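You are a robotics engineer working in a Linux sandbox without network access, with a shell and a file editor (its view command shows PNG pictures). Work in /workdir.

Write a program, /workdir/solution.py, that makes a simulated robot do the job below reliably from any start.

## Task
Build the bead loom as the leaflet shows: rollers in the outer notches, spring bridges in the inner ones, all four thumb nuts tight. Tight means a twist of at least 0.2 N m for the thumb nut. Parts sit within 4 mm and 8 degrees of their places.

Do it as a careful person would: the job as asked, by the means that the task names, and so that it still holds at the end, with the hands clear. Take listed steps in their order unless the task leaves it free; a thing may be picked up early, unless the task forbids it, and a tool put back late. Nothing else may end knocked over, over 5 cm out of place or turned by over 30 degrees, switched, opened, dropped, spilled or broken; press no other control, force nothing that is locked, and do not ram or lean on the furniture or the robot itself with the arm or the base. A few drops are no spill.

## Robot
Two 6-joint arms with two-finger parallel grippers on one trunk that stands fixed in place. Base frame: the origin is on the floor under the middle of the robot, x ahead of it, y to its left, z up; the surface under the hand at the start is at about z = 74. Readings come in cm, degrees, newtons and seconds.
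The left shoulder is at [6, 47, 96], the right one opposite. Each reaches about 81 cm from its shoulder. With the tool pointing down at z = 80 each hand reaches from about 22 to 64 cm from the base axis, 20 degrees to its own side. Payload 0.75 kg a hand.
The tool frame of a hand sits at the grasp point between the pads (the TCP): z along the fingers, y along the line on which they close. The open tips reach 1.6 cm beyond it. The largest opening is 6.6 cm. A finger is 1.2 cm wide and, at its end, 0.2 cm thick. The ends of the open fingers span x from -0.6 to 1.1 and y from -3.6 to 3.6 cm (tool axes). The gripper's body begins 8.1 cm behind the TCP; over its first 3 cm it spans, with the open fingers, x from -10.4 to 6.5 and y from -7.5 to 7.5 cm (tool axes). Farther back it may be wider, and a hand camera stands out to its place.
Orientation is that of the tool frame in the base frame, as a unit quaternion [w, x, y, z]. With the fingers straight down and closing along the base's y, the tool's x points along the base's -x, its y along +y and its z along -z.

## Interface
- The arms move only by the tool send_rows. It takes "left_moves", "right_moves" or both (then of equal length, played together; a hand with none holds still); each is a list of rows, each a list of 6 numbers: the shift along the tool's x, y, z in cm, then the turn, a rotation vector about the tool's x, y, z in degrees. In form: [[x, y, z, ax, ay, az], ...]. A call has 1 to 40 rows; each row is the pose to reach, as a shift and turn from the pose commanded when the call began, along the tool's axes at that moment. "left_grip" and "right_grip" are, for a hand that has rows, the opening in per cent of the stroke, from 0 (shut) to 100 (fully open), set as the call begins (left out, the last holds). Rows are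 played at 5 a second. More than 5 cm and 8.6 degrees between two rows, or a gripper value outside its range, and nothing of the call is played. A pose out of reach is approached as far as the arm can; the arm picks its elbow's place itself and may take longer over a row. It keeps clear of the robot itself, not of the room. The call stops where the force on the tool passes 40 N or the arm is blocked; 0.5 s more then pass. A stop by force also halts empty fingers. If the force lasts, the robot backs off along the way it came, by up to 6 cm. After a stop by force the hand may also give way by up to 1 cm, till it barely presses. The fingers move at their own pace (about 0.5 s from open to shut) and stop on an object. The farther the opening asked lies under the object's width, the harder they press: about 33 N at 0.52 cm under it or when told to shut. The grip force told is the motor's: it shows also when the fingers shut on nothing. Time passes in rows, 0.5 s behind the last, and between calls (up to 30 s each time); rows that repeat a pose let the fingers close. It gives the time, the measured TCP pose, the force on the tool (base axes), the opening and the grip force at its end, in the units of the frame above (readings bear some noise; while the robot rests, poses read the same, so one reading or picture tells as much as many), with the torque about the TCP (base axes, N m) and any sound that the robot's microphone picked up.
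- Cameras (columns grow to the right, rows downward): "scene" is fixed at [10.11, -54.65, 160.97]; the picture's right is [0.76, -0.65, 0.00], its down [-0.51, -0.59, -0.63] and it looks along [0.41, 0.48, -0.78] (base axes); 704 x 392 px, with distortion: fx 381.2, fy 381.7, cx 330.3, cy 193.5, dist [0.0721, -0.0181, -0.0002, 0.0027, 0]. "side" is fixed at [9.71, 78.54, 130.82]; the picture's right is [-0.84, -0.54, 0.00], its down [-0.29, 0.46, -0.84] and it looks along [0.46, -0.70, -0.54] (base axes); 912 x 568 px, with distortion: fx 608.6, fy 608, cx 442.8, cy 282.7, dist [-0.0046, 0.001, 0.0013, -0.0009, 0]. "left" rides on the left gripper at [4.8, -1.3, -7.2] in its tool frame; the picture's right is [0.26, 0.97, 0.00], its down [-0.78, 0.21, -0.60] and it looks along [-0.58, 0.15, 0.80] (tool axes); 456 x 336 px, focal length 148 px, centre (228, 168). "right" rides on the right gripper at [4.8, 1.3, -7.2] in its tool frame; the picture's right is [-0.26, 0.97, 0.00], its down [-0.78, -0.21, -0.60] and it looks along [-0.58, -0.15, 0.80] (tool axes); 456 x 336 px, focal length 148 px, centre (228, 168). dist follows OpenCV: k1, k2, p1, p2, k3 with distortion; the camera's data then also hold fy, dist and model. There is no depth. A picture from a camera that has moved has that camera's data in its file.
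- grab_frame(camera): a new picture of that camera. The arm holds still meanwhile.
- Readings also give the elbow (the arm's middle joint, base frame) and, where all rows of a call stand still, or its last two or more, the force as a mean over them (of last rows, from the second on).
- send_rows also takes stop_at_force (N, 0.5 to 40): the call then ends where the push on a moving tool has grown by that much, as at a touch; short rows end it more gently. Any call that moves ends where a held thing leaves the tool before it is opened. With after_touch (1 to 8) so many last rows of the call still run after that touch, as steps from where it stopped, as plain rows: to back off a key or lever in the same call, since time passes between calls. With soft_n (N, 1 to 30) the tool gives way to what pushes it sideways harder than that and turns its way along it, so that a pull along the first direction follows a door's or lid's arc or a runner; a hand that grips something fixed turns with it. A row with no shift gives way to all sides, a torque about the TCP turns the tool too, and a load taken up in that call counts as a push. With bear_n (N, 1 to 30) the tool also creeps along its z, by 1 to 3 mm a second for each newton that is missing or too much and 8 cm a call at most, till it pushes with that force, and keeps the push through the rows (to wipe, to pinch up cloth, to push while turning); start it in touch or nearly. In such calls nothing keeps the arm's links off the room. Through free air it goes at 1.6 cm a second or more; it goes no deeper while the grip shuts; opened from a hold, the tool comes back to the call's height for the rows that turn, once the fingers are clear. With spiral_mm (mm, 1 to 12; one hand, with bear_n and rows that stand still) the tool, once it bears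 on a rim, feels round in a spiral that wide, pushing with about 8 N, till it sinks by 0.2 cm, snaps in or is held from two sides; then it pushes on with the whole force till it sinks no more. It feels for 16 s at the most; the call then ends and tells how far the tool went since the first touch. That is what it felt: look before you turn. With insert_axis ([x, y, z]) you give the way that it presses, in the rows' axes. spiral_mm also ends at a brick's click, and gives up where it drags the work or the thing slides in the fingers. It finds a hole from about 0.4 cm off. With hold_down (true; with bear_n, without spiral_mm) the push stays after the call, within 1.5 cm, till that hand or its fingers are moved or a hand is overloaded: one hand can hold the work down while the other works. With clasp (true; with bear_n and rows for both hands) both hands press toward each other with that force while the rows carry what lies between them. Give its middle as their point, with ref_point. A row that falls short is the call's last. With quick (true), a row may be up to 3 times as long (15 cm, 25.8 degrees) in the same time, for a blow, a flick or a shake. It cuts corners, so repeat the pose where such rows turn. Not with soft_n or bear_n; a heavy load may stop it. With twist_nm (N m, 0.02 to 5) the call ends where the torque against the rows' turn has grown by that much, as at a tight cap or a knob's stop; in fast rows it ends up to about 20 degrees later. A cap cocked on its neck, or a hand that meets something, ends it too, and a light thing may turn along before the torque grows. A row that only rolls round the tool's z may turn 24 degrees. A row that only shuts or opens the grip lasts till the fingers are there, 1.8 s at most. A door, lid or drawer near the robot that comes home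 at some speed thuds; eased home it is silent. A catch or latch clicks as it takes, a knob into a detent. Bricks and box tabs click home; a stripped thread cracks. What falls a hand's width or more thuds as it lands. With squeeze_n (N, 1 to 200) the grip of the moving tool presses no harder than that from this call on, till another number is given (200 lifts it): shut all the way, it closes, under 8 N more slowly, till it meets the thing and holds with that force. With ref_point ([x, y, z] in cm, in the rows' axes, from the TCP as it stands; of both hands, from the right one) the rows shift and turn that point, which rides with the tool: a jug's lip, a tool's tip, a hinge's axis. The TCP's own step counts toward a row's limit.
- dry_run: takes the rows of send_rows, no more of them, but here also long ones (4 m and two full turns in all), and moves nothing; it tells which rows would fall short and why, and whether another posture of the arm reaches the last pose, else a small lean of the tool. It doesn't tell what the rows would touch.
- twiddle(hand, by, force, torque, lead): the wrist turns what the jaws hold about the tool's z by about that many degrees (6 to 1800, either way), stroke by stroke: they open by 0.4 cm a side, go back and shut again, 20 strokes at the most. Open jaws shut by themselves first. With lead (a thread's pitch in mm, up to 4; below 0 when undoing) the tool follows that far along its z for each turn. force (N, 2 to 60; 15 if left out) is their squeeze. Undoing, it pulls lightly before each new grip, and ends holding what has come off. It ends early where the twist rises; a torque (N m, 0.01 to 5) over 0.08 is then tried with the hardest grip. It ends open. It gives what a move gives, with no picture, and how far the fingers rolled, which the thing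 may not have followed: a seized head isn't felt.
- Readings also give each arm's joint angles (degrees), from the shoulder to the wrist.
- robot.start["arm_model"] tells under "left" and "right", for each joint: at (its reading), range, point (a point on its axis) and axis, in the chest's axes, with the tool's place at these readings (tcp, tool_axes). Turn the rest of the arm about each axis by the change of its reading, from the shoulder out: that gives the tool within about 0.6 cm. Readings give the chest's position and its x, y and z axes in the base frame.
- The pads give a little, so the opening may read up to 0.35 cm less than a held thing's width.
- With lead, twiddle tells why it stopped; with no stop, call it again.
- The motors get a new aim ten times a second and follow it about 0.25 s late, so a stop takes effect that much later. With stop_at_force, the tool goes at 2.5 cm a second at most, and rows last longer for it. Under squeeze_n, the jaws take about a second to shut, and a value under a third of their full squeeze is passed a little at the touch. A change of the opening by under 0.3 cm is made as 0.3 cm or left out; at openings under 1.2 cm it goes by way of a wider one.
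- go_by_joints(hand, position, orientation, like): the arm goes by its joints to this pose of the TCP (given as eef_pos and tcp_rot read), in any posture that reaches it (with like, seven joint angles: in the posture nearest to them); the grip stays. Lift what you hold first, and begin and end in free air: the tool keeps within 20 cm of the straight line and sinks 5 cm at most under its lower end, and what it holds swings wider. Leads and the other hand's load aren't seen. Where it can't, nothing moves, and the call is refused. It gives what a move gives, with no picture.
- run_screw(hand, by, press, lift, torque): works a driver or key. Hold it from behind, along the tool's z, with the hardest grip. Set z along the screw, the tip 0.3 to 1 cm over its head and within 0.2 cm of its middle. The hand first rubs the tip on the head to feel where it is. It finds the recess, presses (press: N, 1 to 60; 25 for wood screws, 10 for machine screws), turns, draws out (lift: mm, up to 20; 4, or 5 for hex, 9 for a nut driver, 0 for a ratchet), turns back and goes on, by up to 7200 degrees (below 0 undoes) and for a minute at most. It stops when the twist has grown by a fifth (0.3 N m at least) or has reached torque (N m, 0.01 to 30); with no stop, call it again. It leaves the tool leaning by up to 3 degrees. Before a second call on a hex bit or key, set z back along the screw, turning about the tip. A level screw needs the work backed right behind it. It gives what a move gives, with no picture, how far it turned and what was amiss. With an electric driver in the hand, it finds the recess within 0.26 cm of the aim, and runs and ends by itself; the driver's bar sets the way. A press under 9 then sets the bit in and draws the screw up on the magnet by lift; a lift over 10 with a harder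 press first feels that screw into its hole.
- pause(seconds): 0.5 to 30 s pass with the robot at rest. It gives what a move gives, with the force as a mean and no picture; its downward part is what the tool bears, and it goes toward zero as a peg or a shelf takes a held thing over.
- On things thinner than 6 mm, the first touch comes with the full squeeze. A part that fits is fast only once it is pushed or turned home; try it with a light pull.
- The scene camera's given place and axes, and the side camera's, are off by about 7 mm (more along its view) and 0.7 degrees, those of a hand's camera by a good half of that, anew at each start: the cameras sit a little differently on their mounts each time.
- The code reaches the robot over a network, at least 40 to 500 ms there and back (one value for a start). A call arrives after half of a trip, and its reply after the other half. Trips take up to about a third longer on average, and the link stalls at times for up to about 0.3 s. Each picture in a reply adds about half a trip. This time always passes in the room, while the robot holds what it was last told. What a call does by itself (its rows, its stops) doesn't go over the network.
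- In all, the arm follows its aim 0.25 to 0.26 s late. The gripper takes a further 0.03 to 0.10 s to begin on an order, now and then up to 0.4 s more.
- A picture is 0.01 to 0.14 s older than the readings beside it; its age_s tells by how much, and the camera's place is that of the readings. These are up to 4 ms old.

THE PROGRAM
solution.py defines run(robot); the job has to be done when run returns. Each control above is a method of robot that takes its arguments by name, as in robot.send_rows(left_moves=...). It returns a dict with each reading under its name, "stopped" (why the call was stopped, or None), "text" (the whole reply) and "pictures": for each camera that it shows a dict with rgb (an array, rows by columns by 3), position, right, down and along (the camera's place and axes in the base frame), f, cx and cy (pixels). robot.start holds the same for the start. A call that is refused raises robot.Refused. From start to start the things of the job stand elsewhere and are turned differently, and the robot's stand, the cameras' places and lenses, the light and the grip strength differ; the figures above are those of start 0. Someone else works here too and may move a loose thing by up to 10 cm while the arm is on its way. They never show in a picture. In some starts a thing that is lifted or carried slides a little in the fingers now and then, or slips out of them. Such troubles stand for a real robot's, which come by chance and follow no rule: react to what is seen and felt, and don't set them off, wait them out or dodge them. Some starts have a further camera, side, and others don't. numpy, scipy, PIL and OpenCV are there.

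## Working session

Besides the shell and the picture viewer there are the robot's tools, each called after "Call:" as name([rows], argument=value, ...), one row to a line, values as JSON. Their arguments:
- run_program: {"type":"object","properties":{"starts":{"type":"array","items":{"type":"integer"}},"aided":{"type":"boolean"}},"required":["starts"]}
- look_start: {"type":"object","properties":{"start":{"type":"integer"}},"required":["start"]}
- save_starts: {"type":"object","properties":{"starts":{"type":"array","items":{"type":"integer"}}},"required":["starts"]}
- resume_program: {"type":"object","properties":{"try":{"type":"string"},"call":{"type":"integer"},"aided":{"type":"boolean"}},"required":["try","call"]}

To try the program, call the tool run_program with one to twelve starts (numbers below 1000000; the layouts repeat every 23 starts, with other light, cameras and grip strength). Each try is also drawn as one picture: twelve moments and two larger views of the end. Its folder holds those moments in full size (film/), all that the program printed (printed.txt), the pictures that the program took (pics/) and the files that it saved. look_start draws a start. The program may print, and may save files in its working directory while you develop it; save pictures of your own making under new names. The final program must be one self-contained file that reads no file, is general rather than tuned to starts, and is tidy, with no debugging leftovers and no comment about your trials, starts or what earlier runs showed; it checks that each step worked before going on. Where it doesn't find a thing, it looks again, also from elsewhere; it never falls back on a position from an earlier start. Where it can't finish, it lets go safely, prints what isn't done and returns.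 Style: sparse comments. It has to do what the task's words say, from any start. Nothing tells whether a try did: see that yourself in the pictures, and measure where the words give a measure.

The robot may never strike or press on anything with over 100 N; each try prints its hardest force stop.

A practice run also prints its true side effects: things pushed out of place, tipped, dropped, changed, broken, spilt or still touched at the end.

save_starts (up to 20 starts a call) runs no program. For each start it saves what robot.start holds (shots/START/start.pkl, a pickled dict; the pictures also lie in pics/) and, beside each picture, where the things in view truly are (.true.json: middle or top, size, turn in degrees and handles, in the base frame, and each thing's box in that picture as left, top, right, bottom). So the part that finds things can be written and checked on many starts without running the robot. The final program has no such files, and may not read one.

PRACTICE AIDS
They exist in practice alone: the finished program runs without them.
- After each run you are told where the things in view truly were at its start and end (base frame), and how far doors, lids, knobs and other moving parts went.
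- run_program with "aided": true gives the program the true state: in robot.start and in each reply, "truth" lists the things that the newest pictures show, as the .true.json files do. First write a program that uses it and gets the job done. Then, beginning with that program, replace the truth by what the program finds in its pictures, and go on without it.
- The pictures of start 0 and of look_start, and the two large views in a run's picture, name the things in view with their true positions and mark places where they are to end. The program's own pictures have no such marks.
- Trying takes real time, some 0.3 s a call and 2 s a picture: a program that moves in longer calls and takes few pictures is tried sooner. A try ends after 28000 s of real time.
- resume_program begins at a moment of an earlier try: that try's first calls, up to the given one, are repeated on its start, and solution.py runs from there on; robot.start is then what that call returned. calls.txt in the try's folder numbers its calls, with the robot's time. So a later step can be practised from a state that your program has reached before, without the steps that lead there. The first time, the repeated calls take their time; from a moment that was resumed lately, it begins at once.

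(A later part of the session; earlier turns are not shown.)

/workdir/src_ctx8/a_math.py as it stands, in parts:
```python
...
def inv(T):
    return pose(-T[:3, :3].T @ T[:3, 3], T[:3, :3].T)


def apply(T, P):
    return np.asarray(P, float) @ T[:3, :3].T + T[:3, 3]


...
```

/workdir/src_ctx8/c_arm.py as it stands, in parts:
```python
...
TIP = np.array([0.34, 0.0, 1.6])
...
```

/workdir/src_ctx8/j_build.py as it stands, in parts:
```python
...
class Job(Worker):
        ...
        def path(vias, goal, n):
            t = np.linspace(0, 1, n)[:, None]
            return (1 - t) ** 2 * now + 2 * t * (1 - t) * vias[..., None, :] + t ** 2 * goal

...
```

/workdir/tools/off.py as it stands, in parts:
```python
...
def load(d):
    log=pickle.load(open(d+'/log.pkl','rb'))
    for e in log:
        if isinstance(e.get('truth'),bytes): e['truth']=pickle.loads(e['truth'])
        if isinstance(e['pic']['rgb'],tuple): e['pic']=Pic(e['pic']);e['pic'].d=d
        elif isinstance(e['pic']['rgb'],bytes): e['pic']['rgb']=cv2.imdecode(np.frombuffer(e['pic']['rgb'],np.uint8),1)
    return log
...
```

View /workdir/runs/018_start103/film.png

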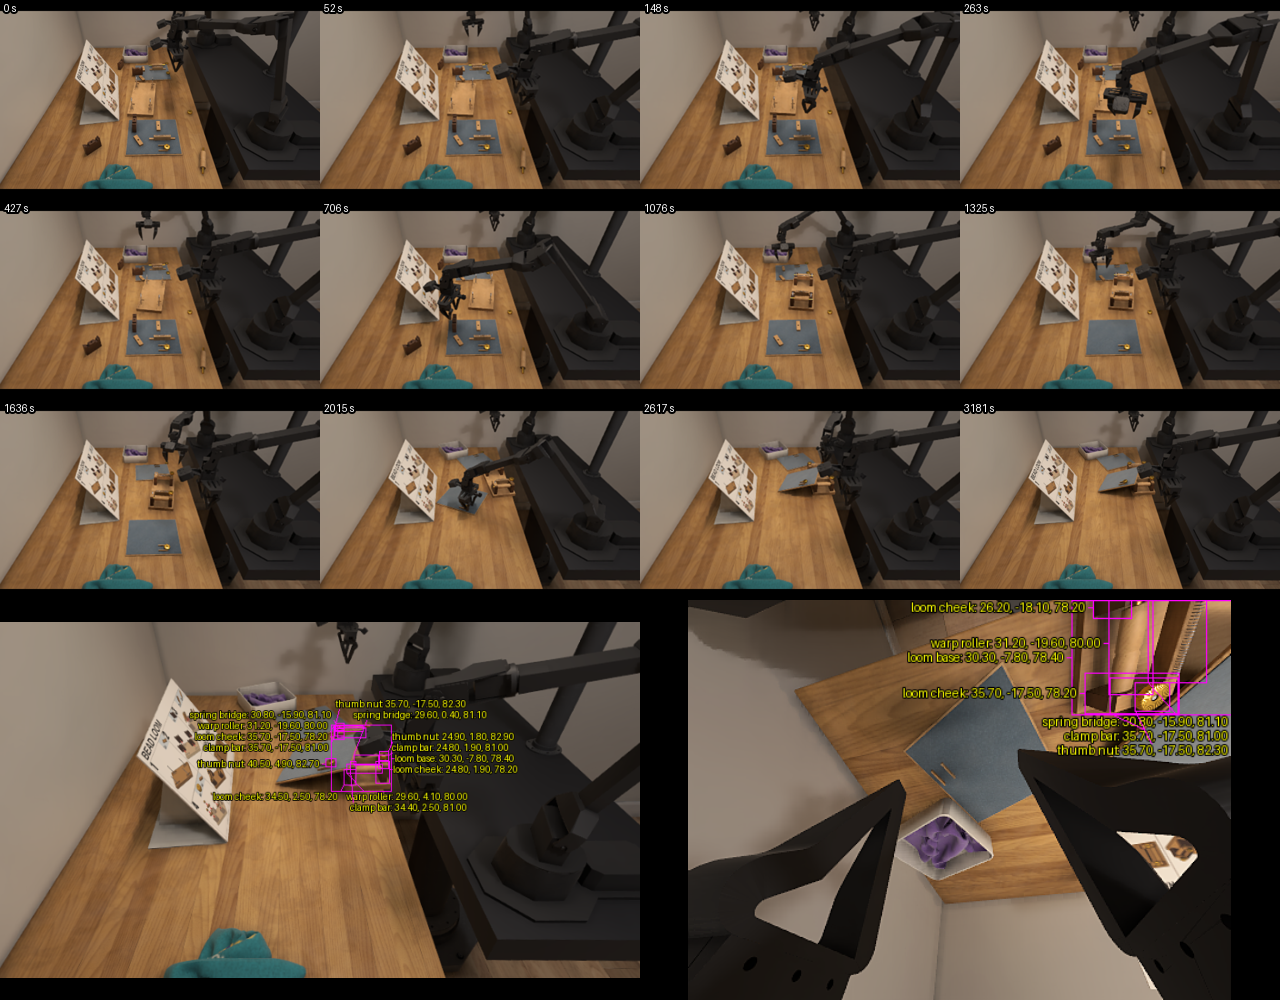

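```bash
cd /workdir/tools; cat tr.py; python3 tr.py 018_start103 742 790 bar; for s in 114 92 112; do echo == $s; grep -B32 "TROUBLE the bar" ../runs/018_start$s/dev.txt | cut -c1-130 | awk '/take/{p=1} p{print} /TROUBLE/{p=0}' | head -50; done
```

```text
"""tr.py run a b kind: truth of the held/last part relative to the base and cheeks"""
from off import *
log=load('../runs/'+sys.argv[1])
for e in log:
    if int(sys.argv[2])<=e['n']<=int(sys.argv[3]) and e.get('truth'):
        B=e['bodies'][0][1];tr=e['truth'];b=[t for t in tr if t['name']=='loom base'][0];tip=e['tool'][:3,3];t=min([t for t in tr if KIND[t['name']]==sys.argv[4]],key=lambda t:np.linalg.norm(tip-t['centre']))
        ch=sorted([c for c in tr if c['name']=='loom cheek'],key=lambda c:np.linalg.norm(np.subtract(c['centre'],t['centre'])))[:2];rel=lambda c:B[:3,:3].T@(np.subtract(c['centre'],b['centre']))+[0,0,4.45]
        bel=[apply(inv(B),Body(k,T).centre()) for k,T,s in e['bodies'] if s=='held']
        print(e['n'],rel(t),'tilt',t['tilt'],'h %.1f'%np.diff(t['foot_top_z'])[0],'yaw',(t['yaw']-b['yaw']+45)%90-45,'cheeks',*[rel(c)[:2] for c in ch],'believed',*bel)
743 [-9.89 -4.9  11.05] tilt 1 h 1.2 yaw 0.0 cheeks [-9.97 -5.02] [-10.09   4.67] believed [-9.96 -4.74 10.95]
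745 [-9.79 -4.89  9.85] tilt 1 h 1.2 yaw 0.0 cheeks [-9.97 -5.02] [-10.09   4.67] believed [-9.9  -4.76  9.78]
753 [-9.96 -4.98  7.55] tilt 5 h 1.7 yaw 0.0 cheeks [-9.94 -5.08] [-10.12   4.61] believed [-9.82 -4.8   7.62]
758 [-9.95 -4.99  7.55] tilt 8 h 1.9 yaw 2.0 cheeks [-9.94 -5.09] [-10.13   4.6 ] believed [-9.8  -4.79  7.58]
760 [-10.06  -4.98   7.85] tilt 3 h 1.3 yaw 2.0 cheeks [-9.95 -5.06] [-10.12   4.62] believed [-9.98 -4.76  7.82]
768 [-10.06  -4.99   7.65] tilt 4 h 1.5 yaw 3.0 cheeks [-9.95 -5.07] [-10.12   4.62] believed [-9.96 -4.79  7.7 ]
770 [-9.97 -4.89  7.75] tilt 3 h 1.4 yaw 3.0 cheeks [-9.95 -4.99] [-10.03   4.62] believed [-9.97 -4.74  7.76]
778 [-9.94 -5.01  7.55] tilt 3 h 1.5 yaw 3.0 cheeks [-9.94 -5.01] [-10.04   4.59] believed [-9.91 -4.88  7.55]
780 [-9.95 -4.99  7.85] tilt 3 h 1.4 yaw 3.0 cheeks [-9.95 -4.99] [-10.05   4.71] believed [-9.93 -4.87  7.86]
785 [-10.05  -5.01   7.55] tilt 3 h 1.5 yaw 2.0 cheeks [-9.95 -5.  ] [-10.05   4.7 ] believed [-9.96 -4.9   7.56]
788 [-20.03  -6.56   4.05] tilt 3 h 1.5 yaw 38.0 cheeks [-9.85 -4.97] [-10.03   4.61] believed [-20.22  -6.2    4.  ]
== 114
[602 1049s] take right bar tilt 1 cost 6 w 1.8 q [ 12. -41.  81.  -1.  49.  85.]
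[609 1056s]   held [ 0.01 -0.02 -0.07  0.17  0.05 -0.34] support [91. 99.] fill 1.00 open 1.74
[611 1064s]     misfit [ 0.05 -0.02  3.82 -0.24  0.15  0.04] F [0.3, 0.3, 1.1]
[615 1069s]     misfit [-0.07  0.09  2.27  0.13  0.11 -0.05] F [-1.3, -0.5, 9.3]
[616 1070s]     misfit [-0.07  0.1   2.24  0.13  0.11 -0.21] F [-3.4, -2.3, 13.8]
[617 1076s]   > send_rows {'bear_n': 6, 'spiral_mm': 4} | the right tool went since the first touch: [0.01, -0.03, -1.93] / stoppe
[618 1076s]     misfit [-0.02  0.06  0.35 -0.2  -0.23 -0.5 ] F [-1.0, -1.0, 6.4]
[619 1078s]     misfit [-0.02  0.09  0.32  0.13  0.08 -0.17] F [-4.4, -3.4, 20.8]
[620 1078s]     misfit [-0.03  0.05  0.33  0.22 -0.04 -0.23] F [-4.4, -3.4, 20.8]
[622 1082s]     misfit [-0.07  0.05  0.28  0.13  0.21  0.26] F [-4.6, -4.8, 19.4]
[623 1082s]     misfit [-0.04  0.06  0.28  0.2   0.29  0.2 ] F [-4.6, -4.8, 19.4]
[625 1084s]     misfit [ 0.04 -0.02  0.74 -0.03  0.23  0.33] F [1.7, 1.1, -3.7]
[627 1087s]     misfit [-0.04  0.05  0.28 -0.08  0.07  3.02] F [-0.1, -1.2, 5.7]
[628 1089s]     misfit [-0.04  0.08  0.27 -0.04  0.08  0.02] F [-3.9, -3.5, 16.7]
[629 1089s]     misfit [-0.04  0.07  0.28 -0.08  0.06 -0.01] F [-3.9, -3.5, 16.7]
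[631 1094s]     misfit [-0.04  0.07  0.28  0.25  0.22 -0.16] F [-5.1, -5.0, 17.9]
[632 1094s]     misfit [-0.04  0.07  0.29  0.22  0.16 -0.04] F [-5.1, -5.0, 17.9]
[634 1096s]   held [ 0.02  0.01 -0.07  0.25  0.55  0.54] support [71. 86.] fill 0.93 open 1.74
[634 1096s]     misfit [-0.02  0.06  0.77  0.1  -0.7  -0.64] F [-0.5, 0.3, -3.7]
[638 1100s]     misfit [-0.05  0.1   0.32  0.11  0.32  2.81] F [-2.6, -2.4, 9.4]
[639 1102s]     misfit [-0.05  0.13  0.3   0.38  0.07  0.29] F [-4.8, -3.1, 19.5]
[640 1102s]     misfit [-0.03  0.06  0.36  0.44  0.04  0.27] F [-4.8, -3.1, 19.5]
[642 1106s]     misfit [-0.04  0.07  0.35  0.27  0.37  0.27] F [-6.4, -5.0, 21.5]
[643 1106s]     misfit [-0.03  0.06  0.35  0.25  0.42  0.14] F [-6.4, -5.0, 21.5]
[645 1108s] TROUBLE the bar does not sit down
[700 1211s] take right bar tilt 1 cost 0 w 1.8 q [ 20. -51. 102.  -1.  39.  -9.]
[707 1217s]   held [-0.    0.01 -0.    0.94  1.03  0.33] support [72. 86.] fill 0.99 open 1.74
[709 1222s]     misfit [ 0.1  -0.32  3.82 -0.5   0.09  0.49] F [-2.6, -0.9, 1.1]
[715 1228s]     misfit [0.01 0.08 2.38 0.13 0.03 0.01] F [-4.0, -3.1, 18.5]
[716 1230s]     misfit [ 0.   -0.02  1.49 -0.06 -0.1   0.06] F [-0.1, 0.1, 1.7]
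[718 1233s]     misfit [ 0.01  0.03  1.03 -0.53 -0.24 -5.85] F [-1.1, 0.5, 0.5]
[720 1235s]     misfit [ 0.02  0.05  0.47 -0.18 -0.13  3.35] F [-3.2, -1.7, 9.6]
[721 1237s]     misfit [ 0.02  0.07  0.46 -0.18 -0.13  3.35] F [-5.4, -3.2, 17.5]
[723 1240s]     misfit [-0.    0.03  0.44  0.23  0.05  3.33] F [0.7, -0.7, 2.6]
[727 1244s]     misfit [-0.03  0.09  0.44 -0.3   0.08  2.95] F [-3.3, -2.8, 13.3]
[728 1246s]     misfit [-0.03  0.1   0.43 -0.14 -0.09  2.87] F [-6.4, -5.1, 18.2]
[730 1249s]     misfit [-0.    0.03  0.43  0.08  0.03  3.02] F [0.2, 1.1, -0.1]
[734 1254s]     misfit [-0.02  0.04  0.44  0.02 -0.06  2.94] F [-1.2, -3.5, 7.8]
[735 1255s]     misfit [-0.02  0.06  0.41  0.18  0.1   2.95] F [-5.5, -2.7, 19.5]
[737 1258s]     misfit [-0.01  0.03  0.43  0.15  0.1   2.73] F [-0.3, -0.9, 2.2]
[744 1265s]     misfit [0.   0.19 0.43 0.24 0.45 3.57] F [-2.4, -0.9, 7.8]
[745 1267s]     misfit [0.   0.2  0.42 0.32 0.37 3.4 ] F [-6.1, -1.1, 10.9]
[747 1269s]     misfit [0.03 0.04 0.43 0.55 0.44 2.84] F [0.4, 3.2, 1.4]
[747 1269s] TROUBLE the bar does not go into its seat
== 92
[457 909s] take left bar tilt 2 cost 0 w 1.8 q [-27. -28.  55.   0.  61.  49.]
[464 918s]   held [ 0.06  0.01  0.02 -0.16  0.87 -0.56] support [ 77. 105.] fill 0.98 open 1.75
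[466 928s]   held [ 0.07 -0.05 -0.11 -0.84  2.26 -0.44] support [63. 84.] fill 0.97 open 1.75
[466 928s]     misfit [-0.22 -0.31  4.39  0.43  2.06  0.01] F [0.0, 0.7, 1.4]
[473 938s]     misfit [-0.03 -0.07  2.12 -0.02  0.19  0.01] F [1.2, -1.4, 1.5]
[475 941s]     misfit [-0.05 -0.01  1.04  0.23 -0.16  6.4 ] F [-0.5, 0.4, 0.5]
[477 944s]     misfit [-0.09 -0.09  0.27  0.13  0.18 -2.89] F [0.2, -0.2, 3.1]
[478 946s]     misfit [-0.17 -0.13  0.13 -0.3   0.38 -0.65] F [0.6, 0.0, 12.5]
[479 946s]   held [ 0.05 -0.01 -0.12 -0.76  2.45  1.01] support [61. 81.] fill 0.95 open 1.73
[479 946s]     misfit [-0.22 -0.17  0.25  0.86  2.87 -1.68] F [0.6, 0.0, 12.5]
[481 951s]     misfit [-0.2  -0.12  0.25 -0.34  0.46 -0.1 ] F [-4.6, 3.2, 11.5]
[482 951s]     misfit [-0.23 -0.13  0.26 -0.51  0.62 -0.14] F [-4.6, 3.2, 11.5]
[484 953s]   held [-0.14  0.08  0.29 -0.42 -1.87  1.69] support [56. 81.] fill 0.93 open 1.73
[484 953s]     misfit [-0.01 -0.04  0.46  0.21 -1.5  -1.32] F [2.9, -3.8, -1.9]
[488 959s]     misfit [-0.05 -0.09  0.36 -0.12  0.4  -2.78] F [0.6, -0.8, 1.2]
[489 961s]     misfit [-0.07 -0.11  0.31 -0.36  0.38  0.13] F [-1.7, 1.1, 12.4]
[490 961s]     misfit [-0.03 -0.03  0.34 -0.51  0.5   0.22] F [-1.7, 1.1, 12.4]
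[492 966s]     misfit [-0.07 -0.05  0.35 -0.1   0.41  0.09] F [-7.9, 7.2, 9.2]
[493 966s]     misfit [-0.1  -0.07  0.33 -0.    0.36  0.  ] F [-7.9, 7.2, 9.2]
[495 968s]   held [ 0.01 -0.02  0.01  2.51  1.34 -0.84] support [59. 85.] fill 0.96 open 1.73
[495 968s]     misfit [-0.08 -0.05  0.73 -2.8   1.84  0.76] F [1.4, -0.6, -2.1]
[501 976s]     misfit [-0.1  -0.17  0.38 -0.11 -0.1  -3.14] F [-1.3, 0.5, 1.4]
[502 978s]     misfit [-0.07 -0.17  0.31 -0.12 -0.1  -3.06] F [-2.9, 2.7, 5.8]
[503 980s]     misfit [-0.07 -0.17  0.31 -0.27  0.22 -0.48] F [-4.3, 4.0, 10.2]
[504 980s]     misfit [-0.04 -0.1   0.32 -0.47  0.33 -0.13] F [-4.3, 4.0, 10.2]
[506 985s]     misfit [-0.14 -0.15  0.33 -0.39  0.24 -0.12] F [-1.4, 0.5, 11.2]
[507 985s]     misfit [-0.1  -0.1   0.33 -0.43  0.35 -0.02] F [-1.4, 0.5, 11.2]
[509 987s] TROUBLE the bar does not sit down
== 112
[337 720s] take left bar tilt 1 cost 0 w 1.8 q [-25. -48.  95.  -0.  42. -83.]
[343 728s]   held [-0.14  0.01  0.   -0.7  -0.43 -0.17] support [76. 90.] fill 0.99 open 1.73
[345 736s]   held [ 0.08 -0.05 -0.12 -1.23  2.43 -0.2 ] support [60. 76.] fill 0.97 open 1.73
[345 736s]     misfit [ 0.05 -0.05  4.2   1.77  2.56  0.73] F [-1.6, 2.5, 1.7]
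[349 744s]     misfit [ 0.09  0.16  2.52  0.11 -0.33 -0.16] F [-1.8, 2.9, 17.6]
[350 746s]     misfit [ 0.13  0.2   2.5   0.43 -0.64  0.03] F [-3.6, 3.8, 21.0]
[351 759s]   > send_rows {'bear_n': 6, 'spiral_mm': 4} | the left tool went since the first touch: [0.03, 0.49, -2.34] / stopped i
[352 759s]     misfit [-0.27  0.    0.21  0.25 -0.89 -0.43] F [0.0, 0.3, 2.7]
[353 762s]     misfit [-0.2   0.03  0.15  0.1  -0.01  0.02] F [-6.5, 11.3, 17.1]
[354 762s]   held [-0.18  0.06  0.23  0.06 -1.77  0.13] support [59. 86.] fill 0.88 open 1.73
[354 762s]     misfit [-0.    0.08 -0.12  0.07 -1.8   0.02] F [-6.5, 11.3, 17.1]
[360 773s]    seen bar [ 0.01  0.07  0.   -0.08  0.03 -0.84] 0.70 [47. 84.]
[360 773s] SEATED bar [-10.   -4.8] truth (array([-0.02,  0.02, -0.02]), -1.0, 0)
[360 773s] checkpoint
[365 786s] inspect bar [ 33.27 -34.64  75.42] up [-0.   -0.05  1.  ] moved [0.14 1.93] fix [ 0.14  0.15 -0.04  0.45  0.04  0.15]
[365 786s] take right bar tilt 3 cost 0 w 1.8 q [ 26. -61. 122.  -3.  27. -56.]
[371 794s]   held [0.07 0.01 0.11 0.45 0.72 0.59] support [68. 84.] fill 0.89 open 1.73
[373 801s]     misfit [ 0.07  0.13  3.42  0.11 -0.96 -0.53] F [-2.2, -3.1, 0.0]
[378 809s]     misfit [-0.06  0.14  2.44  0.41  0.33 -0.15] F [-0.1, -0.4, 3.1]
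[379 812s]     misfit [-0.2   0.22  2.38  0.58  0.65 -0.16] F [0.5, -0.3, 11.4]
[380 819s]   > send_rows {'bear_n': 6, 'spiral_mm': 4} | the right tool went since the first touch: [-0.23, -0.44, -1.12] / stoppe
[381 819s]   held [ 0.02 -0.01 -0.06  0.24 -8.75 -0.63] support [76. 95.] fill 0.96 open 1.73
[381 819s]     misfit [ 0.16 -0.    1.29  0.42 10.63  1.21] F [-1.8, -1.1, 0.2]
[383 824s]     misfit [ 0.06  0.03  1.23  0.06 -0.18  2.67] F [-11.5, -13.3, 17.1]
[384 826s]     misfit [ 0.02  0.03  1.04  0.22 -0.02  2.83] F [-8.9, -10.6, 19.6]
[386 829s]   held [ 0.07 -0.01 -0.19 -0.46 -8.98  0.4 ] support [74. 88.] fill 0.97 open 1.73
[386 829s]     misfit [ 0.09  0.04  1.29 -0.43  8.55  2.32] F [-2.2, -2.8, 10.8]
[393 840s]     misfit [-0.16  0.14  0.86  0.45  0.39  3.41] F [-4.4, -4.3, 22.2]
[394 842s]     misfit [-0.18  0.15  0.82  0.61  0.56  3.5 ] F [-7.1, -7.3, 23.4]
[396 845s]   held [  0.34  -0.02  -0.39   0.57 -10.46   0.01] support [79. 97.] fill 0.93 open 1.73
[396 845s] TROUBLE the bar has shifted in the fingers
```

```bash
cd /workdir/tools; python3 tr.py 018_start103 770 786 roller;python3 tr.py 018_start114 610 748 bar; python3 tr.py 018_start92 466 509 bar; cat sv4.py; cat ../nets/label.log
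```

```text
770 [-11.89  -0.33   6.05] tilt 15 h 2.7 yaw 0.0 cheeks [-9.95 -4.99] [-10.03   4.62] believed [-9.97 -4.74  7.76]
778 [-11.89  -0.36   6.05] tilt 15 h 2.7 yaw 0.0 cheeks [-9.94 -5.01] [-10.04   4.59] believed [-9.91 -4.88  7.55]
780 [-11.89  -0.34   6.05] tilt 15 h 2.7 yaw 0.0 cheeks [-9.95 -4.99] [-10.05   4.71] believed [-9.93 -4.87  7.86]
785 [-11.89  -0.34   6.05] tilt 15 h 2.7 yaw 0.0 cheeks [-9.95 -5.  ] [-10.05   4.7 ] believed [-9.96 -4.9   7.56]
611 [ 9.92  4.76 10.95] tilt 1 h 1.2 yaw 0.0 cheeks [9.92 4.86] [ 9.99 -4.74] believed [10.05  4.78 10.84]
613 [ 9.91  4.87 10.05] tilt 1 h 1.2 yaw 0.0 cheeks [9.91 4.87] [ 9.99 -4.73] believed [9.98 4.8  9.9 ]
618 [9.92 4.86 7.45] tilt 1 h 1.3 yaw -1.0 cheeks [9.92 4.86] [ 9.99 -4.74] believed [9.98 4.86 7.37]
620 [9.92 4.86 7.45] tilt 1 h 1.3 yaw -1.0 cheeks [9.92 4.86] [ 9.99 -4.74] believed [9.97 4.85 7.35]
623 [9.93 4.84 7.45] tilt 1 h 1.1 yaw -1.0 cheeks [9.93 4.84] [ 9.98 -4.77] believed [9.96 4.86 7.3 ]
625 [9.93 4.75 7.95] tilt 1 h 1.2 yaw 0.0 cheeks [9.93 4.85] [ 9.98 -4.76] believed [10.04  4.78  7.76]
629 [9.94 4.83 7.45] tilt 1 h 1.3 yaw -1.0 cheeks [9.94 4.83] [ 9.97 -4.78] believed [9.96 4.87 7.3 ]
632 [9.93 4.95 7.45] tilt 1 h 1.1 yaw -1.0 cheeks [9.93 4.85] [ 9.98 -4.76] believed [9.96 4.87 7.31]
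634 [9.93 4.94 7.95] tilt 1 h 1.3 yaw -1.0 cheeks [9.93 4.84] [ 9.98 -4.76] believed [9.98 4.86 7.79]
636 [9.83 4.85 8.25] tilt 1 h 1.2 yaw 3.0 cheeks [9.93 4.85] [ 9.98 -4.76] believed [9.97 4.85 8.1 ]
640 [9.84 4.92 7.35] tilt 0 h 1.1 yaw 0.0 cheeks [9.94 4.92] [ 9.97 -4.69] believed [9.97 4.86 7.38]
643 [9.85 4.91 7.35] tilt 0 h 1.1 yaw 0.0 cheeks [9.95 4.91] [ 9.97 -4.7 ] believed [9.97 4.86 7.37]
645 [9.85 4.91 7.85] tilt 0 h 1.2 yaw 0.0 cheeks [9.85 4.91] [ 9.96 -4.7 ] believed [9.97 4.86 7.71]
648 [20.37  7.62  4.05] tilt 0 h 1.1 yaw 28.0 cheeks [9.87 4.87] [ 9.95 -4.74] believed [20.48  7.6   3.95]
656 [-10.05  -4.81   7.04] tilt 0 h 1.1 yaw 0.0 cheeks [-9.95 -4.81] [-10.07   4.7 ] believed
658 [-9.96  4.69  7.06] tilt 0 h 1.1 yaw 0.0 cheeks [-10.07   4.7 ] [-9.95 -4.81] believed
660 [-9.96  4.69  7.06] tilt 0 h 1.1 yaw 0.0 cheeks [-10.07   4.7 ] [-9.95 -4.81] believed
662 [-9.96  4.69  7.06] tilt 0 h 1.1 yaw 0.0 cheeks [-10.07   4.7 ] [-9.95 -4.81] believed
664 [-9.96  4.69  7.06] tilt 0 h 1.1 yaw 0.0 cheeks [-10.07   4.7 ] [-9.95 -4.81] believed
666 [-9.96  4.69  7.06] tilt 0 h 1.1 yaw 0.0 cheeks [-10.07   4.7 ] [-9.95 -4.81] believed
668 [-9.96  4.69  7.06] tilt 0 h 1.1 yaw 0.0 cheeks [-10.07   4.7 ] [-9.95 -4.81] believed
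670 [-9.96  4.69  7.06] tilt 0 h 1.1 yaw 0.0 cheeks [-10.07   4.7 ] [-9.95 -4.81] believed
672 [-9.96  4.69  7.06] tilt 0 h 1.1 yaw 0.0 cheeks [-10.07   4.7 ] [-9.95 -4.81] believed
674 [-9.96  4.69  7.06] tilt 0 h 1.1 yaw 0.0 cheeks [-10.07   4.7 ] [-9.95 -4.81] believed
677 [ 9.97 -4.7   7.04] tilt 0 h 1.1 yaw 0.0 cheeks [ 9.96 -4.7 ] [9.85 4.91] believed
679 [ 9.97 -4.7   7.04] tilt 0 h 1.1 yaw 0.0 cheeks [ 9.96 -4.7 ] [9.85 4.91] believed
681 [20.73  7.59  1.36] tilt 0 h 1.1 yaw 28.0 cheeks [9.85 4.91] [ 9.96 -4.7 ] believed
683 [20.73  7.59  1.36] tilt 0 h 1.1 yaw 28.0 cheeks [9.85 4.91] [ 9.96 -4.7 ] believed
685 [20.73  7.59  1.36] tilt 0 h 1.1 yaw 28.0 cheeks [9.85 4.91] [ 9.96 -4.7 ] believed
687 [20.73  7.59  1.36] tilt 0 h 1.1 yaw 28.0 cheeks [9.85 4.91] [ 9.96 -4.7 ] believed
689 [20.73  7.59  1.36] tilt 0 h 1.1 yaw 28.0 cheeks [9.85 4.91] [ 9.96 -4.7 ] believed
691 [-9.96  4.69  7.06] tilt 0 h 1.1 yaw 0.0 cheeks [-10.07   4.7 ] [-9.95 -4.81] believed
693 [-9.96  4.69  7.06] tilt 0 h 1.1 yaw 0.0 cheeks [-10.07   4.7 ] [-9.95 -4.81] believed
695 [ 9.97 -4.7   7.04] tilt 0 h 1.1 yaw 0.0 cheeks [ 9.96 -4.7 ] [9.85 4.91] believed
698 [20.71  7.66  1.35] tilt 0 h 1.1 yaw 28.0 cheeks [9.83 4.94] [ 9.98 -4.66] believed
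700 [20.67  7.77  1.35] tilt 0 h 1.1 yaw 28.0 cheeks [9.81 5.  ] [10.01 -4.61] believed
707 [20.89  7.66  4.45] tilt 0 h 1.1 yaw 28.0 cheeks [9.88 4.85] [ 9.94 -4.76] believed [20.97  7.61  4.42]
709 [ 9.94  4.5  10.85] tilt 2 h 1.2 yaw 1.0 cheeks [9.85 4.9 ] [ 9.96 -4.7 ] believed [10.1   4.48 10.84]
711 [9.86 4.89 9.85] tilt 2 h 1.2 yaw 0.0 cheeks [9.86 4.89] [ 9.96 -4.71] believed [10.01  4.81  9.88]
723 [9.86 4.89 7.55] tilt 1 h 1.1 yaw 4.0 cheeks [9.86 4.89] [ 9.96 -4.72] believed [10.    4.83  7.46]
725 [9.85 4.92 8.05] tilt 1 h 1.1 yaw 3.0 cheeks [9.85 4.92] [ 9.97 -4.69] believed [10.03  4.83  8.06]
730 [9.87 4.97 7.55] tilt 1 h 1.1 yaw 3.0 cheeks [9.87 4.87] [ 9.95 -4.64] believed [10.    4.83  7.45]
732 [9.86 5.   8.15] tilt 1 h 1.1 yaw 3.0 cheeks [9.86 4.9 ] [ 9.96 -4.61] believed [9.99 4.83 8.15]
737 [9.87 4.97 7.45] tilt 0 h 1.1 yaw 3.0 cheeks [9.87 4.97] [ 9.95 -4.64] believed [9.99 4.83 7.45]
739 [9.88 4.97 8.05] tilt 1 h 1.1 yaw 3.0 cheeks [9.87 4.97] [ 9.95 -4.64] believed [10.02  4.83  7.98]
747 [9.91 5.01 7.55] tilt 0 h 1.1 yaw 3.0 cheeks [9.9  4.91] [ 9.92 -4.7 ] believed [10.03  4.84  7.45]
466 [ 9.91 -5.07 11.25] tilt 2 h 1.1 yaw -1.0 cheeks [ 9.91 -4.87] [9.89 4.73] believed [ 9.78 -5.11 11.41]
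468 [10.11 -4.58  9.55] tilt 3 h 1.4 yaw -1.0 cheeks [ 9.91 -4.89] [9.89 4.71] believed [ 9.98 -4.57  9.62]
479 [ 9.9  -4.91  7.15] tilt 1 h 1.1 yaw -2.0 cheeks [ 9.9  -4.91] [9.9  4.69] believed [ 9.78 -4.97  7.27]
482 [ 9.9  -4.91  7.15] tilt 2 h 1.2 yaw -1.0 cheeks [ 9.9  -4.91] [9.9  4.69] believed [ 9.77 -4.93  7.28]
484 [10.   -4.89  7.65] tilt 2 h 1.2 yaw -1.0 cheeks [ 9.9  -4.89] [9.9  4.71] believed [ 9.99 -4.84  7.48]
486 [ 9.99 -4.92  8.05] tilt 3 h 1.3 yaw -2.0 cheeks [ 9.89 -4.92] [9.91 4.68] believed [ 9.98 -4.9   7.94]
490 [10.   -4.89  7.55] tilt 3 h 1.4 yaw 1.0 cheeks [ 9.9  -4.89] [9.9  4.71] believed [ 9.97 -4.83  7.36]
493 [ 9.9  -4.91  7.55] tilt 3 h 1.3 yaw 1.0 cheeks [ 9.9  -4.91] [9.9  4.69] believed [ 9.9  -4.87  7.35]
495 [ 9.91 -4.88  7.95] tilt 3 h 1.4 yaw 1.0 cheeks [ 9.91 -4.88] [9.89 4.72] believed [ 9.92 -4.85  7.75]
497 [ 9.91 -4.87  8.55] tilt 0 h 1.1 yaw -3.0 cheeks [ 9.91 -4.87] [9.89 4.72] believed [ 9.94 -4.93  8.35]
504 [ 9.93 -4.93  7.55] tilt 0 h 1.1 yaw 0.0 cheeks [ 9.93 -4.83] [9.87 4.77] believed [ 9.96 -4.9   7.34]
507 [ 9.95 -4.9   7.55] tilt 0 h 1.1 yaw 0.0 cheeks [10.05 -4.8 ] [9.95 4.8 ] believed [ 9.9  -4.9   7.35]
509 [ 9.94 -4.91  7.95] tilt 0 h 1.1 yaw 1.0 cheeks [10.05 -4.91] [9.96 4.79] believed [ 9.93 -4.88  7.77]
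"""sv4.py run n1,n2.. [scale] : overlay of logged bodies"""
from off import *
log=load('../runs/'+sys.argv[1]);J=job_of(log);ims=[];s=int(sys.argv[3]) if len(sys.argv)>3 else 2
crop=[int(a) for a in sys.argv[4].split(',')] if len(sys.argv)>4 else [0,0,456,336]
for n in map(int,sys.argv[2].split(',')):
    e=min(log,key=lambda e:abs(e['n']-n));v=view_of(J,e);cut=lambda im:im[crop[1]*s:crop[3]*s,crop[0]*s:crop[2]*s]
    mode=os.environ.get('M','o')
    if 'r' in mode: ims.append(cut(overlay(v,[],s,.7)))
    if 'o' in mode: ims.append(cut(overlay(v,bodies_of(e) if e.get('bodies') else [],s,.7)))
    if 'n' in mode: ims.append(cut(cv2.resize(show_label(e['pic']['rgb'],v.prob.argmax(0)),None,fx=s,fy=s,interpolation=0)))
save('a',mosaic(ims,int(os.environ.get('C',2))))
```

```bash
cd /workdir/tools; M=ro C=4 python3 sv4.py 018_start114 620,730,737,739 3 160,90,300,230; cp ../view/a.png ../view/b.png;  python3 tr.py 018_start114 720 748 roller; python3 tr.py 018_start114 720 748 bridge; sed -n '/^\[748 /,/SEATED/p' ../runs/018_start114/dev.txt | cut -c1-150
```

```text
723 [11.81  0.13  6.05] tilt 15 h 2.7 yaw 0.0 cheeks [9.86 4.89] [ 9.96 -4.72] believed [10.    4.83  7.46]
725 [11.81  0.16  6.05] tilt 15 h 2.7 yaw 0.0 cheeks [9.85 4.92] [ 9.97 -4.69] believed [10.03  4.83  8.06]
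730 [11.81  0.1   6.05] tilt 15 h 2.7 yaw 0.0 cheeks [ 9.95 -4.64] [9.87 4.87] believed [10.    4.83  7.45]
732 [11.81  0.13  6.05] tilt 15 h 2.7 yaw 0.0 cheeks [ 9.96 -4.61] [9.86 4.9 ] believed [9.99 4.83 8.15]
737 [11.81  0.1   6.05] tilt 15 h 2.7 yaw 0.0 cheeks [ 9.95 -4.64] [9.87 4.97] believed [9.99 4.83 7.45]
739 [11.81  0.1   6.05] tilt 15 h 2.7 yaw 0.0 cheeks [ 9.95 -4.64] [9.87 4.97] believed [10.02  4.83  7.98]
747 [11.81  0.13  6.05] tilt 15 h 2.7 yaw 0.0 cheeks [9.9  4.91] [ 9.92 -4.7 ] believed [10.03  4.84  7.45]
723 [8.11 0.04 7.15] tilt 0 h 2.9 yaw 0.0 cheeks [ 9.96 -4.72] [9.86 4.89] believed [10.    4.83  7.46]
725 [8.11 0.06 7.15] tilt 0 h 2.9 yaw 0.0 cheeks [ 9.97 -4.69] [9.85 4.92] believed [10.03  4.83  8.06]
730 [8.11 0.03 7.15] tilt 0 h 2.9 yaw 0.0 cheeks [ 9.95 -4.64] [9.87 4.87] believed [10.    4.83  7.45]
732 [8.11 0.05 7.15] tilt 0 h 2.9 yaw 0.0 cheeks [ 9.96 -4.61] [9.86 4.9 ] believed [9.99 4.83 8.15]
737 [8.11 0.03 7.15] tilt 0 h 2.9 yaw 0.0 cheeks [ 9.95 -4.64] [9.87 4.97] believed [9.99 4.83 7.45]
739 [8.11 0.02 7.15] tilt 0 h 2.9 yaw 0.0 cheeks [ 9.95 -4.64] [9.87 4.97] believed [10.02  4.83  7.98]
747 [8.11 0.08 7.15] tilt 0 h 2.9 yaw -1.0 cheeks [ 9.92 -4.7 ] [9.9  4.91] believed [10.03  4.84  7.45]
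[748 1272s] set_down [ 43.  -34.   74.8] [0. 0. 1.] tilt 1
[798 1350s] survey 16 base [ 33.71 -13.8  -87.54] stretch 54.9 front 25.0 [[33.6, -13.7, -87.0]] [-2.   0.8 -0.6  5.1 -1.2 -1.3] [ 0.5  0.2 -0.3 -2.4 
[798 1350s] checkpoint
[802 1374s] inspect bar [ 43.01 -34.21  75.4 ] up [-0.   -0.01  1.  ] moved [0.12 1.13] fix [-0.03  0.    0.01 -0.06 -0.15  0.03]
[802 1374s] take right bar tilt 1 cost 0 w 1.8 q [ 20. -50.  99.  -1.  41. -10.]
[809 1380s]   held [ 0.04  0.01 -0.03  1.19  0.63  0.69] support [74. 89.] fill 0.99 open 1.74
[811 1388s]     misfit [ 0.02 -0.12  3.97 -0.33 -0.02  0.55] F [-2.3, -2.0, -0.3]
[816 1394s]     misfit [ 0.05 -0.02  1.97  0.08 -0.08 -0.02] F [1.2, 1.6, 1.5]
[818 1397s]     misfit [-0.08  0.14  1.23  0.11  0.13 -6.16] F [0.3, -0.8, 1.5]
[820 1400s]     misfit [ 0.04  0.01  0.16 -0.36  0.1   3.23] F [-0.3, -0.4, 1.9]
[821 1402s]     misfit [ 0.03  0.1   0.06  0.19 -0.03  0.4 ] F [-4.1, -3.1, 12.2]
[822 1402s]     misfit [-0.08  0.1   0.05 -0.06 -0.28  0.63] F [-4.1, -3.1, 12.2]
[828 1410s]    seen bar [ 0.02 -0.02  0.05 -0.49  0.4   0.9 ] 0.72 [62. 88.]
[828 1410s] SEATED bar [10.   4.8] truth (array([ 0.06, -0.12, -0.02]), 1.0, 0)
```

View /workdir/view/b.png

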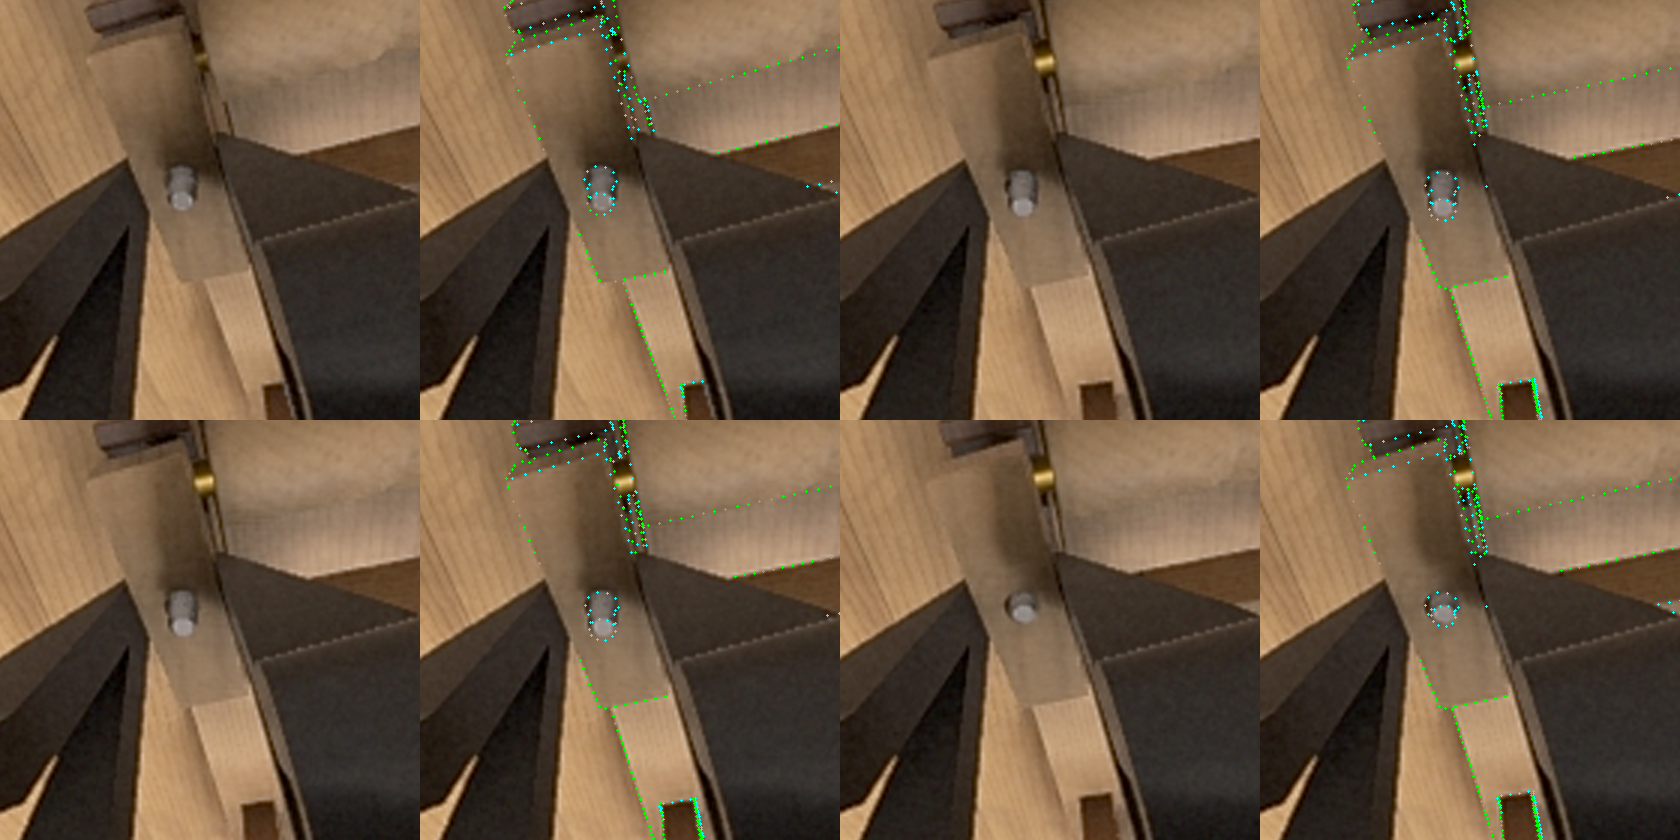

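```bash
cd /workdir/tools; cat > barstat.py <<'E'
from off import *
import re
for d in sorted(glob.glob('../runs/01[678]_*')):
    if not os.path.exists(d+'/log.pkl'): continue
    log=load(d);groups=[];prev=False
    for e in log:
        h=[(k,T) for k,T,s in e.get('bodies') or [] if s=='held' and k=='bar']
        if h and not prev: groups.append([])
        prev=bool(h)
        if h: groups[-1].append((e,h[0][1]))
    for G in groups:
        out=[]
        for e,T in G:
            B=e['bodies'][0][1];c=apply(inv(B)@T,[0,0,.55])
            if c[2]>8.6 or abs(abs(c[0])-10)>1: continue
            tr=e['truth'];t=min([t for t in tr if t['name']=='clamp bar'],key=lambda t:np.linalg.norm(T[:3,3]-t['centre']));H=inv(B)@e['tool'];tip=apply(H,TIP);s=np.sign(c[0])
            out.append((t['centre'][2]-81.0,t['tilt'],s*(tip[0]-c[0]),tip[2]-c[2]+.55,s*H[0,0],np.degrees(-s*H[0,2]),e['n']))
        if out:
            o=np.array(out);print(d[8:],int(o[0,6]),'cam','roller' if o[0,4]>0 else 'bridge','tipx %.2f tipz %.2f lean %.0f'%tuple(o[0,[2,3,5]]),' '.join('%.1f/%d'%tuple(r[:2]) for r in o[:8]))
E
python3 barstat.py | sort -k4,4 -k6,6n; cat ../nets/label.log
```

```text
018_start112 580 cam bridge tipx -0.08 tipz 0.58 lean 21 0.5/1 1.1/1 0.5/1 0.9/1 0.1/1
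016_start66 447 cam bridge tipx -0.05 tipz 0.62 lean 23 0.3/1 0.1/1
018_start114 460 cam bridge tipx -0.05 tipz 0.34 lean -1 0.4/3 0.1/1
018_start102 561 cam bridge tipx 0.12 tipz 0.31 lean -1 0.4/1 0.8/2 0.0/0
018_start114 822 cam bridge tipx 0.13 tipz 0.23 lean -1 0.1/0
018_start104 424 cam bridge tipx 0.14 tipz 0.20 lean -3 0.1/3
018_start103 753 cam bridge tipx 0.15 tipz 0.23 lean 2 0.5/5 0.5/8 0.8/3 0.6/4 0.7/3 0.5/3 0.8/3 0.5/3
018_start112 500 cam bridge tipx 0.22 tipz 0.32 lean -1 0.5/2 0.9/2 0.1/1
018_start92 479 cam bridge tipx 0.26 tipz 0.07 lean -3 0.1/1 0.1/2 0.6/2 1.0/3 0.5/3 0.5/3 0.9/3 1.5/0
017_start83 417 cam roller tipx -0.19 tipz 0.50 lean 1 0.0/0
016_start55 464 cam roller tipx -0.14 tipz 0.81 lean 10 0.5/2 0.4/2 0.8/2 0.6/1 1.1/2 0.4/2 0.1/1
018_start112 381 cam roller tipx -0.14 tipz 0.31 lean 3 1.4/9 1.3/9 1.5/3 1.4/9
018_start99 783 cam roller tipx -0.14 tipz 0.51 lean 11 -2.9/0 1.6/1 0.0/0
018_start103 666 cam roller tipx -0.13 tipz 0.37 lean 0 0.4/1 0.4/0 0.4/0 0.9/1 1.2/1 0.0/0
016_start46 398 cam roller tipx -0.12 tipz 1.05 lean 10 0.1/0
016_start55 434 cam roller tipx -0.12 tipz 1.21 lean -9 0.1/1 0.5/1 0.3/4
016_start56 463 cam roller tipx -0.12 tipz 0.40 lean 1 0.1/2
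016_start57 521 cam roller tipx -0.12 tipz 0.67 lean 12 0.5/8 0.1/0
016_start57 442 cam roller tipx -0.11 tipz 0.19 lean 1 0.1/1
016_start57 470 cam roller tipx -0.10 tipz 0.48 lean 1 0.2/2
018_start99 693 cam roller tipx -0.08 tipz 0.40 lean 2 -0.1/1 -0.2/1
016_start59 386 cam roller tipx -0.07 tipz 0.76 lean -7 1.3/3 0.4/2 1.0/2 0.5/2 1.0/1 0.4/2
017_start79 661 cam roller tipx -0.07 tipz 0.43 lean -0 0.1/1 0.0/0
016_start58 411 cam roller tipx -0.06 tipz 0.33 lean -1 0.0/0
016_start66 363 cam roller tipx -0.06 tipz 1.06 lean -13 0.2/2
018_start101 521 cam roller tipx -0.06 tipz 0.60 lean 0 0.0/0
018_start92 655 cam roller tipx -0.06 tipz 0.18 lean 1 0.1/0 0.0/0
017_start75 633 cam roller tipx -0.04 tipz 0.52 lean 1 0.4/1 0.8/1 0.4/1 0.9/1 0.4/0 0.6/1
018_start101 435 cam roller tipx -0.04 tipz 0.41 lean 1 0.5/1 1.1/1 0.1/1
016_start46 371 cam roller tipx -0.03 tipz 0.32 lean -0 0.1/0
016_start56 436 cam roller tipx -0.03 tipz 0.51 lean 0 0.0/0
017_start79 628 cam roller tipx -0.03 tipz 0.57 lean 1 0.1/1
017_start79 693 cam roller tipx -0.03 tipz 0.62 lean -0 0.0/0
018_start101 399 cam roller tipx -0.02 tipz 0.26 lean -1 0.1/0
018_start103 856 cam roller tipx -0.02 tipz 0.22 lean 3 0.5/5 0.1/1
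018_start92 617 cam roller tipx -0.02 tipz 0.22 lean 2 0.5/2 0.9/2 0.1/2
016_start55 508 cam roller tipx -0.01 tipz 0.64 lean 13 1.5/5 0.1/1
017_start75 757 cam roller tipx -0.01 tipz 0.46 lean 1 0.3/1 0.1/1
018_start102 492 cam roller tipx 0.00 tipz 0.38 lean 2 0.5/1 0.1/1
018_start112 466 cam roller tipx -0.00 tipz 0.44 lean -0 0.4/5 0.1/1
018_start99 728 cam roller tipx -0.00 tipz 0.60 lean -0 0.0/0
017_start83 522 cam roller tipx 0.01 tipz 0.14 lean 9 0.1/0
018_start104 458 cam roller tipx 0.01 tipz 0.32 lean 0 0.0/0
018_start99 760 cam roller tipx 0.01 tipz 0.61 lean 0 0.4/0 0.1/1
016_start46 421 cam roller tipx 0.02 tipz 1.04 lean 10 1.6/3 0.1/3
016_start58 549 cam roller tipx 0.02 tipz 0.40 lean 1 0.4/0 1.1/1 0.4/1 1.0/1 0.4/1 1.2/1 0.0/0
018_start104 395 cam roller tipx 0.02 tipz 0.18 lean 1 0.1/1
016_start58 652 cam roller tipx 0.03 tipz 0.53 lean 0 0.0/0
016_start59 531 cam roller tipx 0.03 tipz 0.76 lean 6 0.3/1 0.1/1
018_start114 495 cam roller tipx 0.03 tipz 0.41 lean 10 0.2/1 0.1/1
016_start57 495 cam roller tipx 0.04 tipz 0.31 lean 0 0.1/1
017_start83 379 cam roller tipx 0.04 tipz 0.46 lean -1 0.4/1 0.8/1 0.1/1
018_start92 584 cam roller tipx 0.04 tipz 0.11 lean 2 0.0/1
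018_start102 528 cam roller tipx 0.05 tipz 0.27 lean 1 0.1/1
018_start114 618 cam roller tipx 0.05 tipz 0.37 lean -0 0.4/1 0.4/1 0.4/1 0.9/1 0.4/1 0.4/1 0.9/1 1.2/1
018_start114 723 cam roller tipx 0.05 tipz 0.14 lean 1 0.5/1 1.0/1 0.5/1 1.1/1 0.4/0 1.0/1 0.5/0
016_start66 334 cam roller tipx 0.07 tipz 0.49 lean -0 0.1/0
017_start75 793 cam roller tipx 0.07 tipz 0.62 lean -0 0.5/0 1.2/0 0.1/0
018_start114 547 cam roller tipx 0.07 tipz 0.45 lean -0 0.1/1 0.0/0
017_start75 541 cam roller tipx 0.08 tipz 0.14 lean 0 0.5/0 1.1/0 0.0/0
016_start58 371 cam roller tipx 0.09 tipz 0.10 lean 0 0.5/1 0.5/1 1.0/1 0.5/1 0.9/1 0.1/1
016_start55 352 cam roller tipx 0.10 tipz 0.42 lean 1 0.1/1
017_start83 447 cam roller tipx 0.10 tipz 0.40 lean -1 0.0/0
016_start56 363 cam roller tipx 0.11 tipz 0.28 lean 0 0.1/1
017_start79 594 cam roller tipx 0.11 tipz 0.58 lean 0 0.1/1
018_start103 633 cam roller tipx 0.11 tipz 0.23 lean -1 0.1/1
018_start104 530 cam roller tipx 0.12 tipz 0.36 lean -0 0.0/0 0.1/0
018_start103 598 cam roller tipx 0.13 tipz 0.45 lean 2 0.1/0 0.1/1
016_start46 498 cam roller tipx 0.15 tipz 0.69 lean -11 0.1/2
016_start59 335 cam roller tipx 0.15 tipz 0.20 lean 0 0.1/1
018_start101 362 cam roller tipx 0.15 tipz 0.24 lean 0 0.4/0 0.8/1 0.0/0
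018_start112 352 cam roller tipx 0.15 tipz 0.15 lean 3 0.1/2 0.1/1
018_start102 466 cam roller tipx 0.16 tipz 0.31 lean -0 0.0/0
018_start92 443 cam roller tipx 0.16 tipz 0.39 lean 1 0.4/1 0.0/0
016_start56 394 cam roller tipx 0.18 tipz 0.32 lean 1 0.4/0 1.0/0 0.4/1 1.2/1 0.2/1 0.1/1
017_start75 725 cam roller tipx 0.25 tipz 0.21 lean 0 0.1/1
016_start59 358 cam roller tipx 0.28 tipz 0.48 lean -0 0.0/0 0.1/0
```

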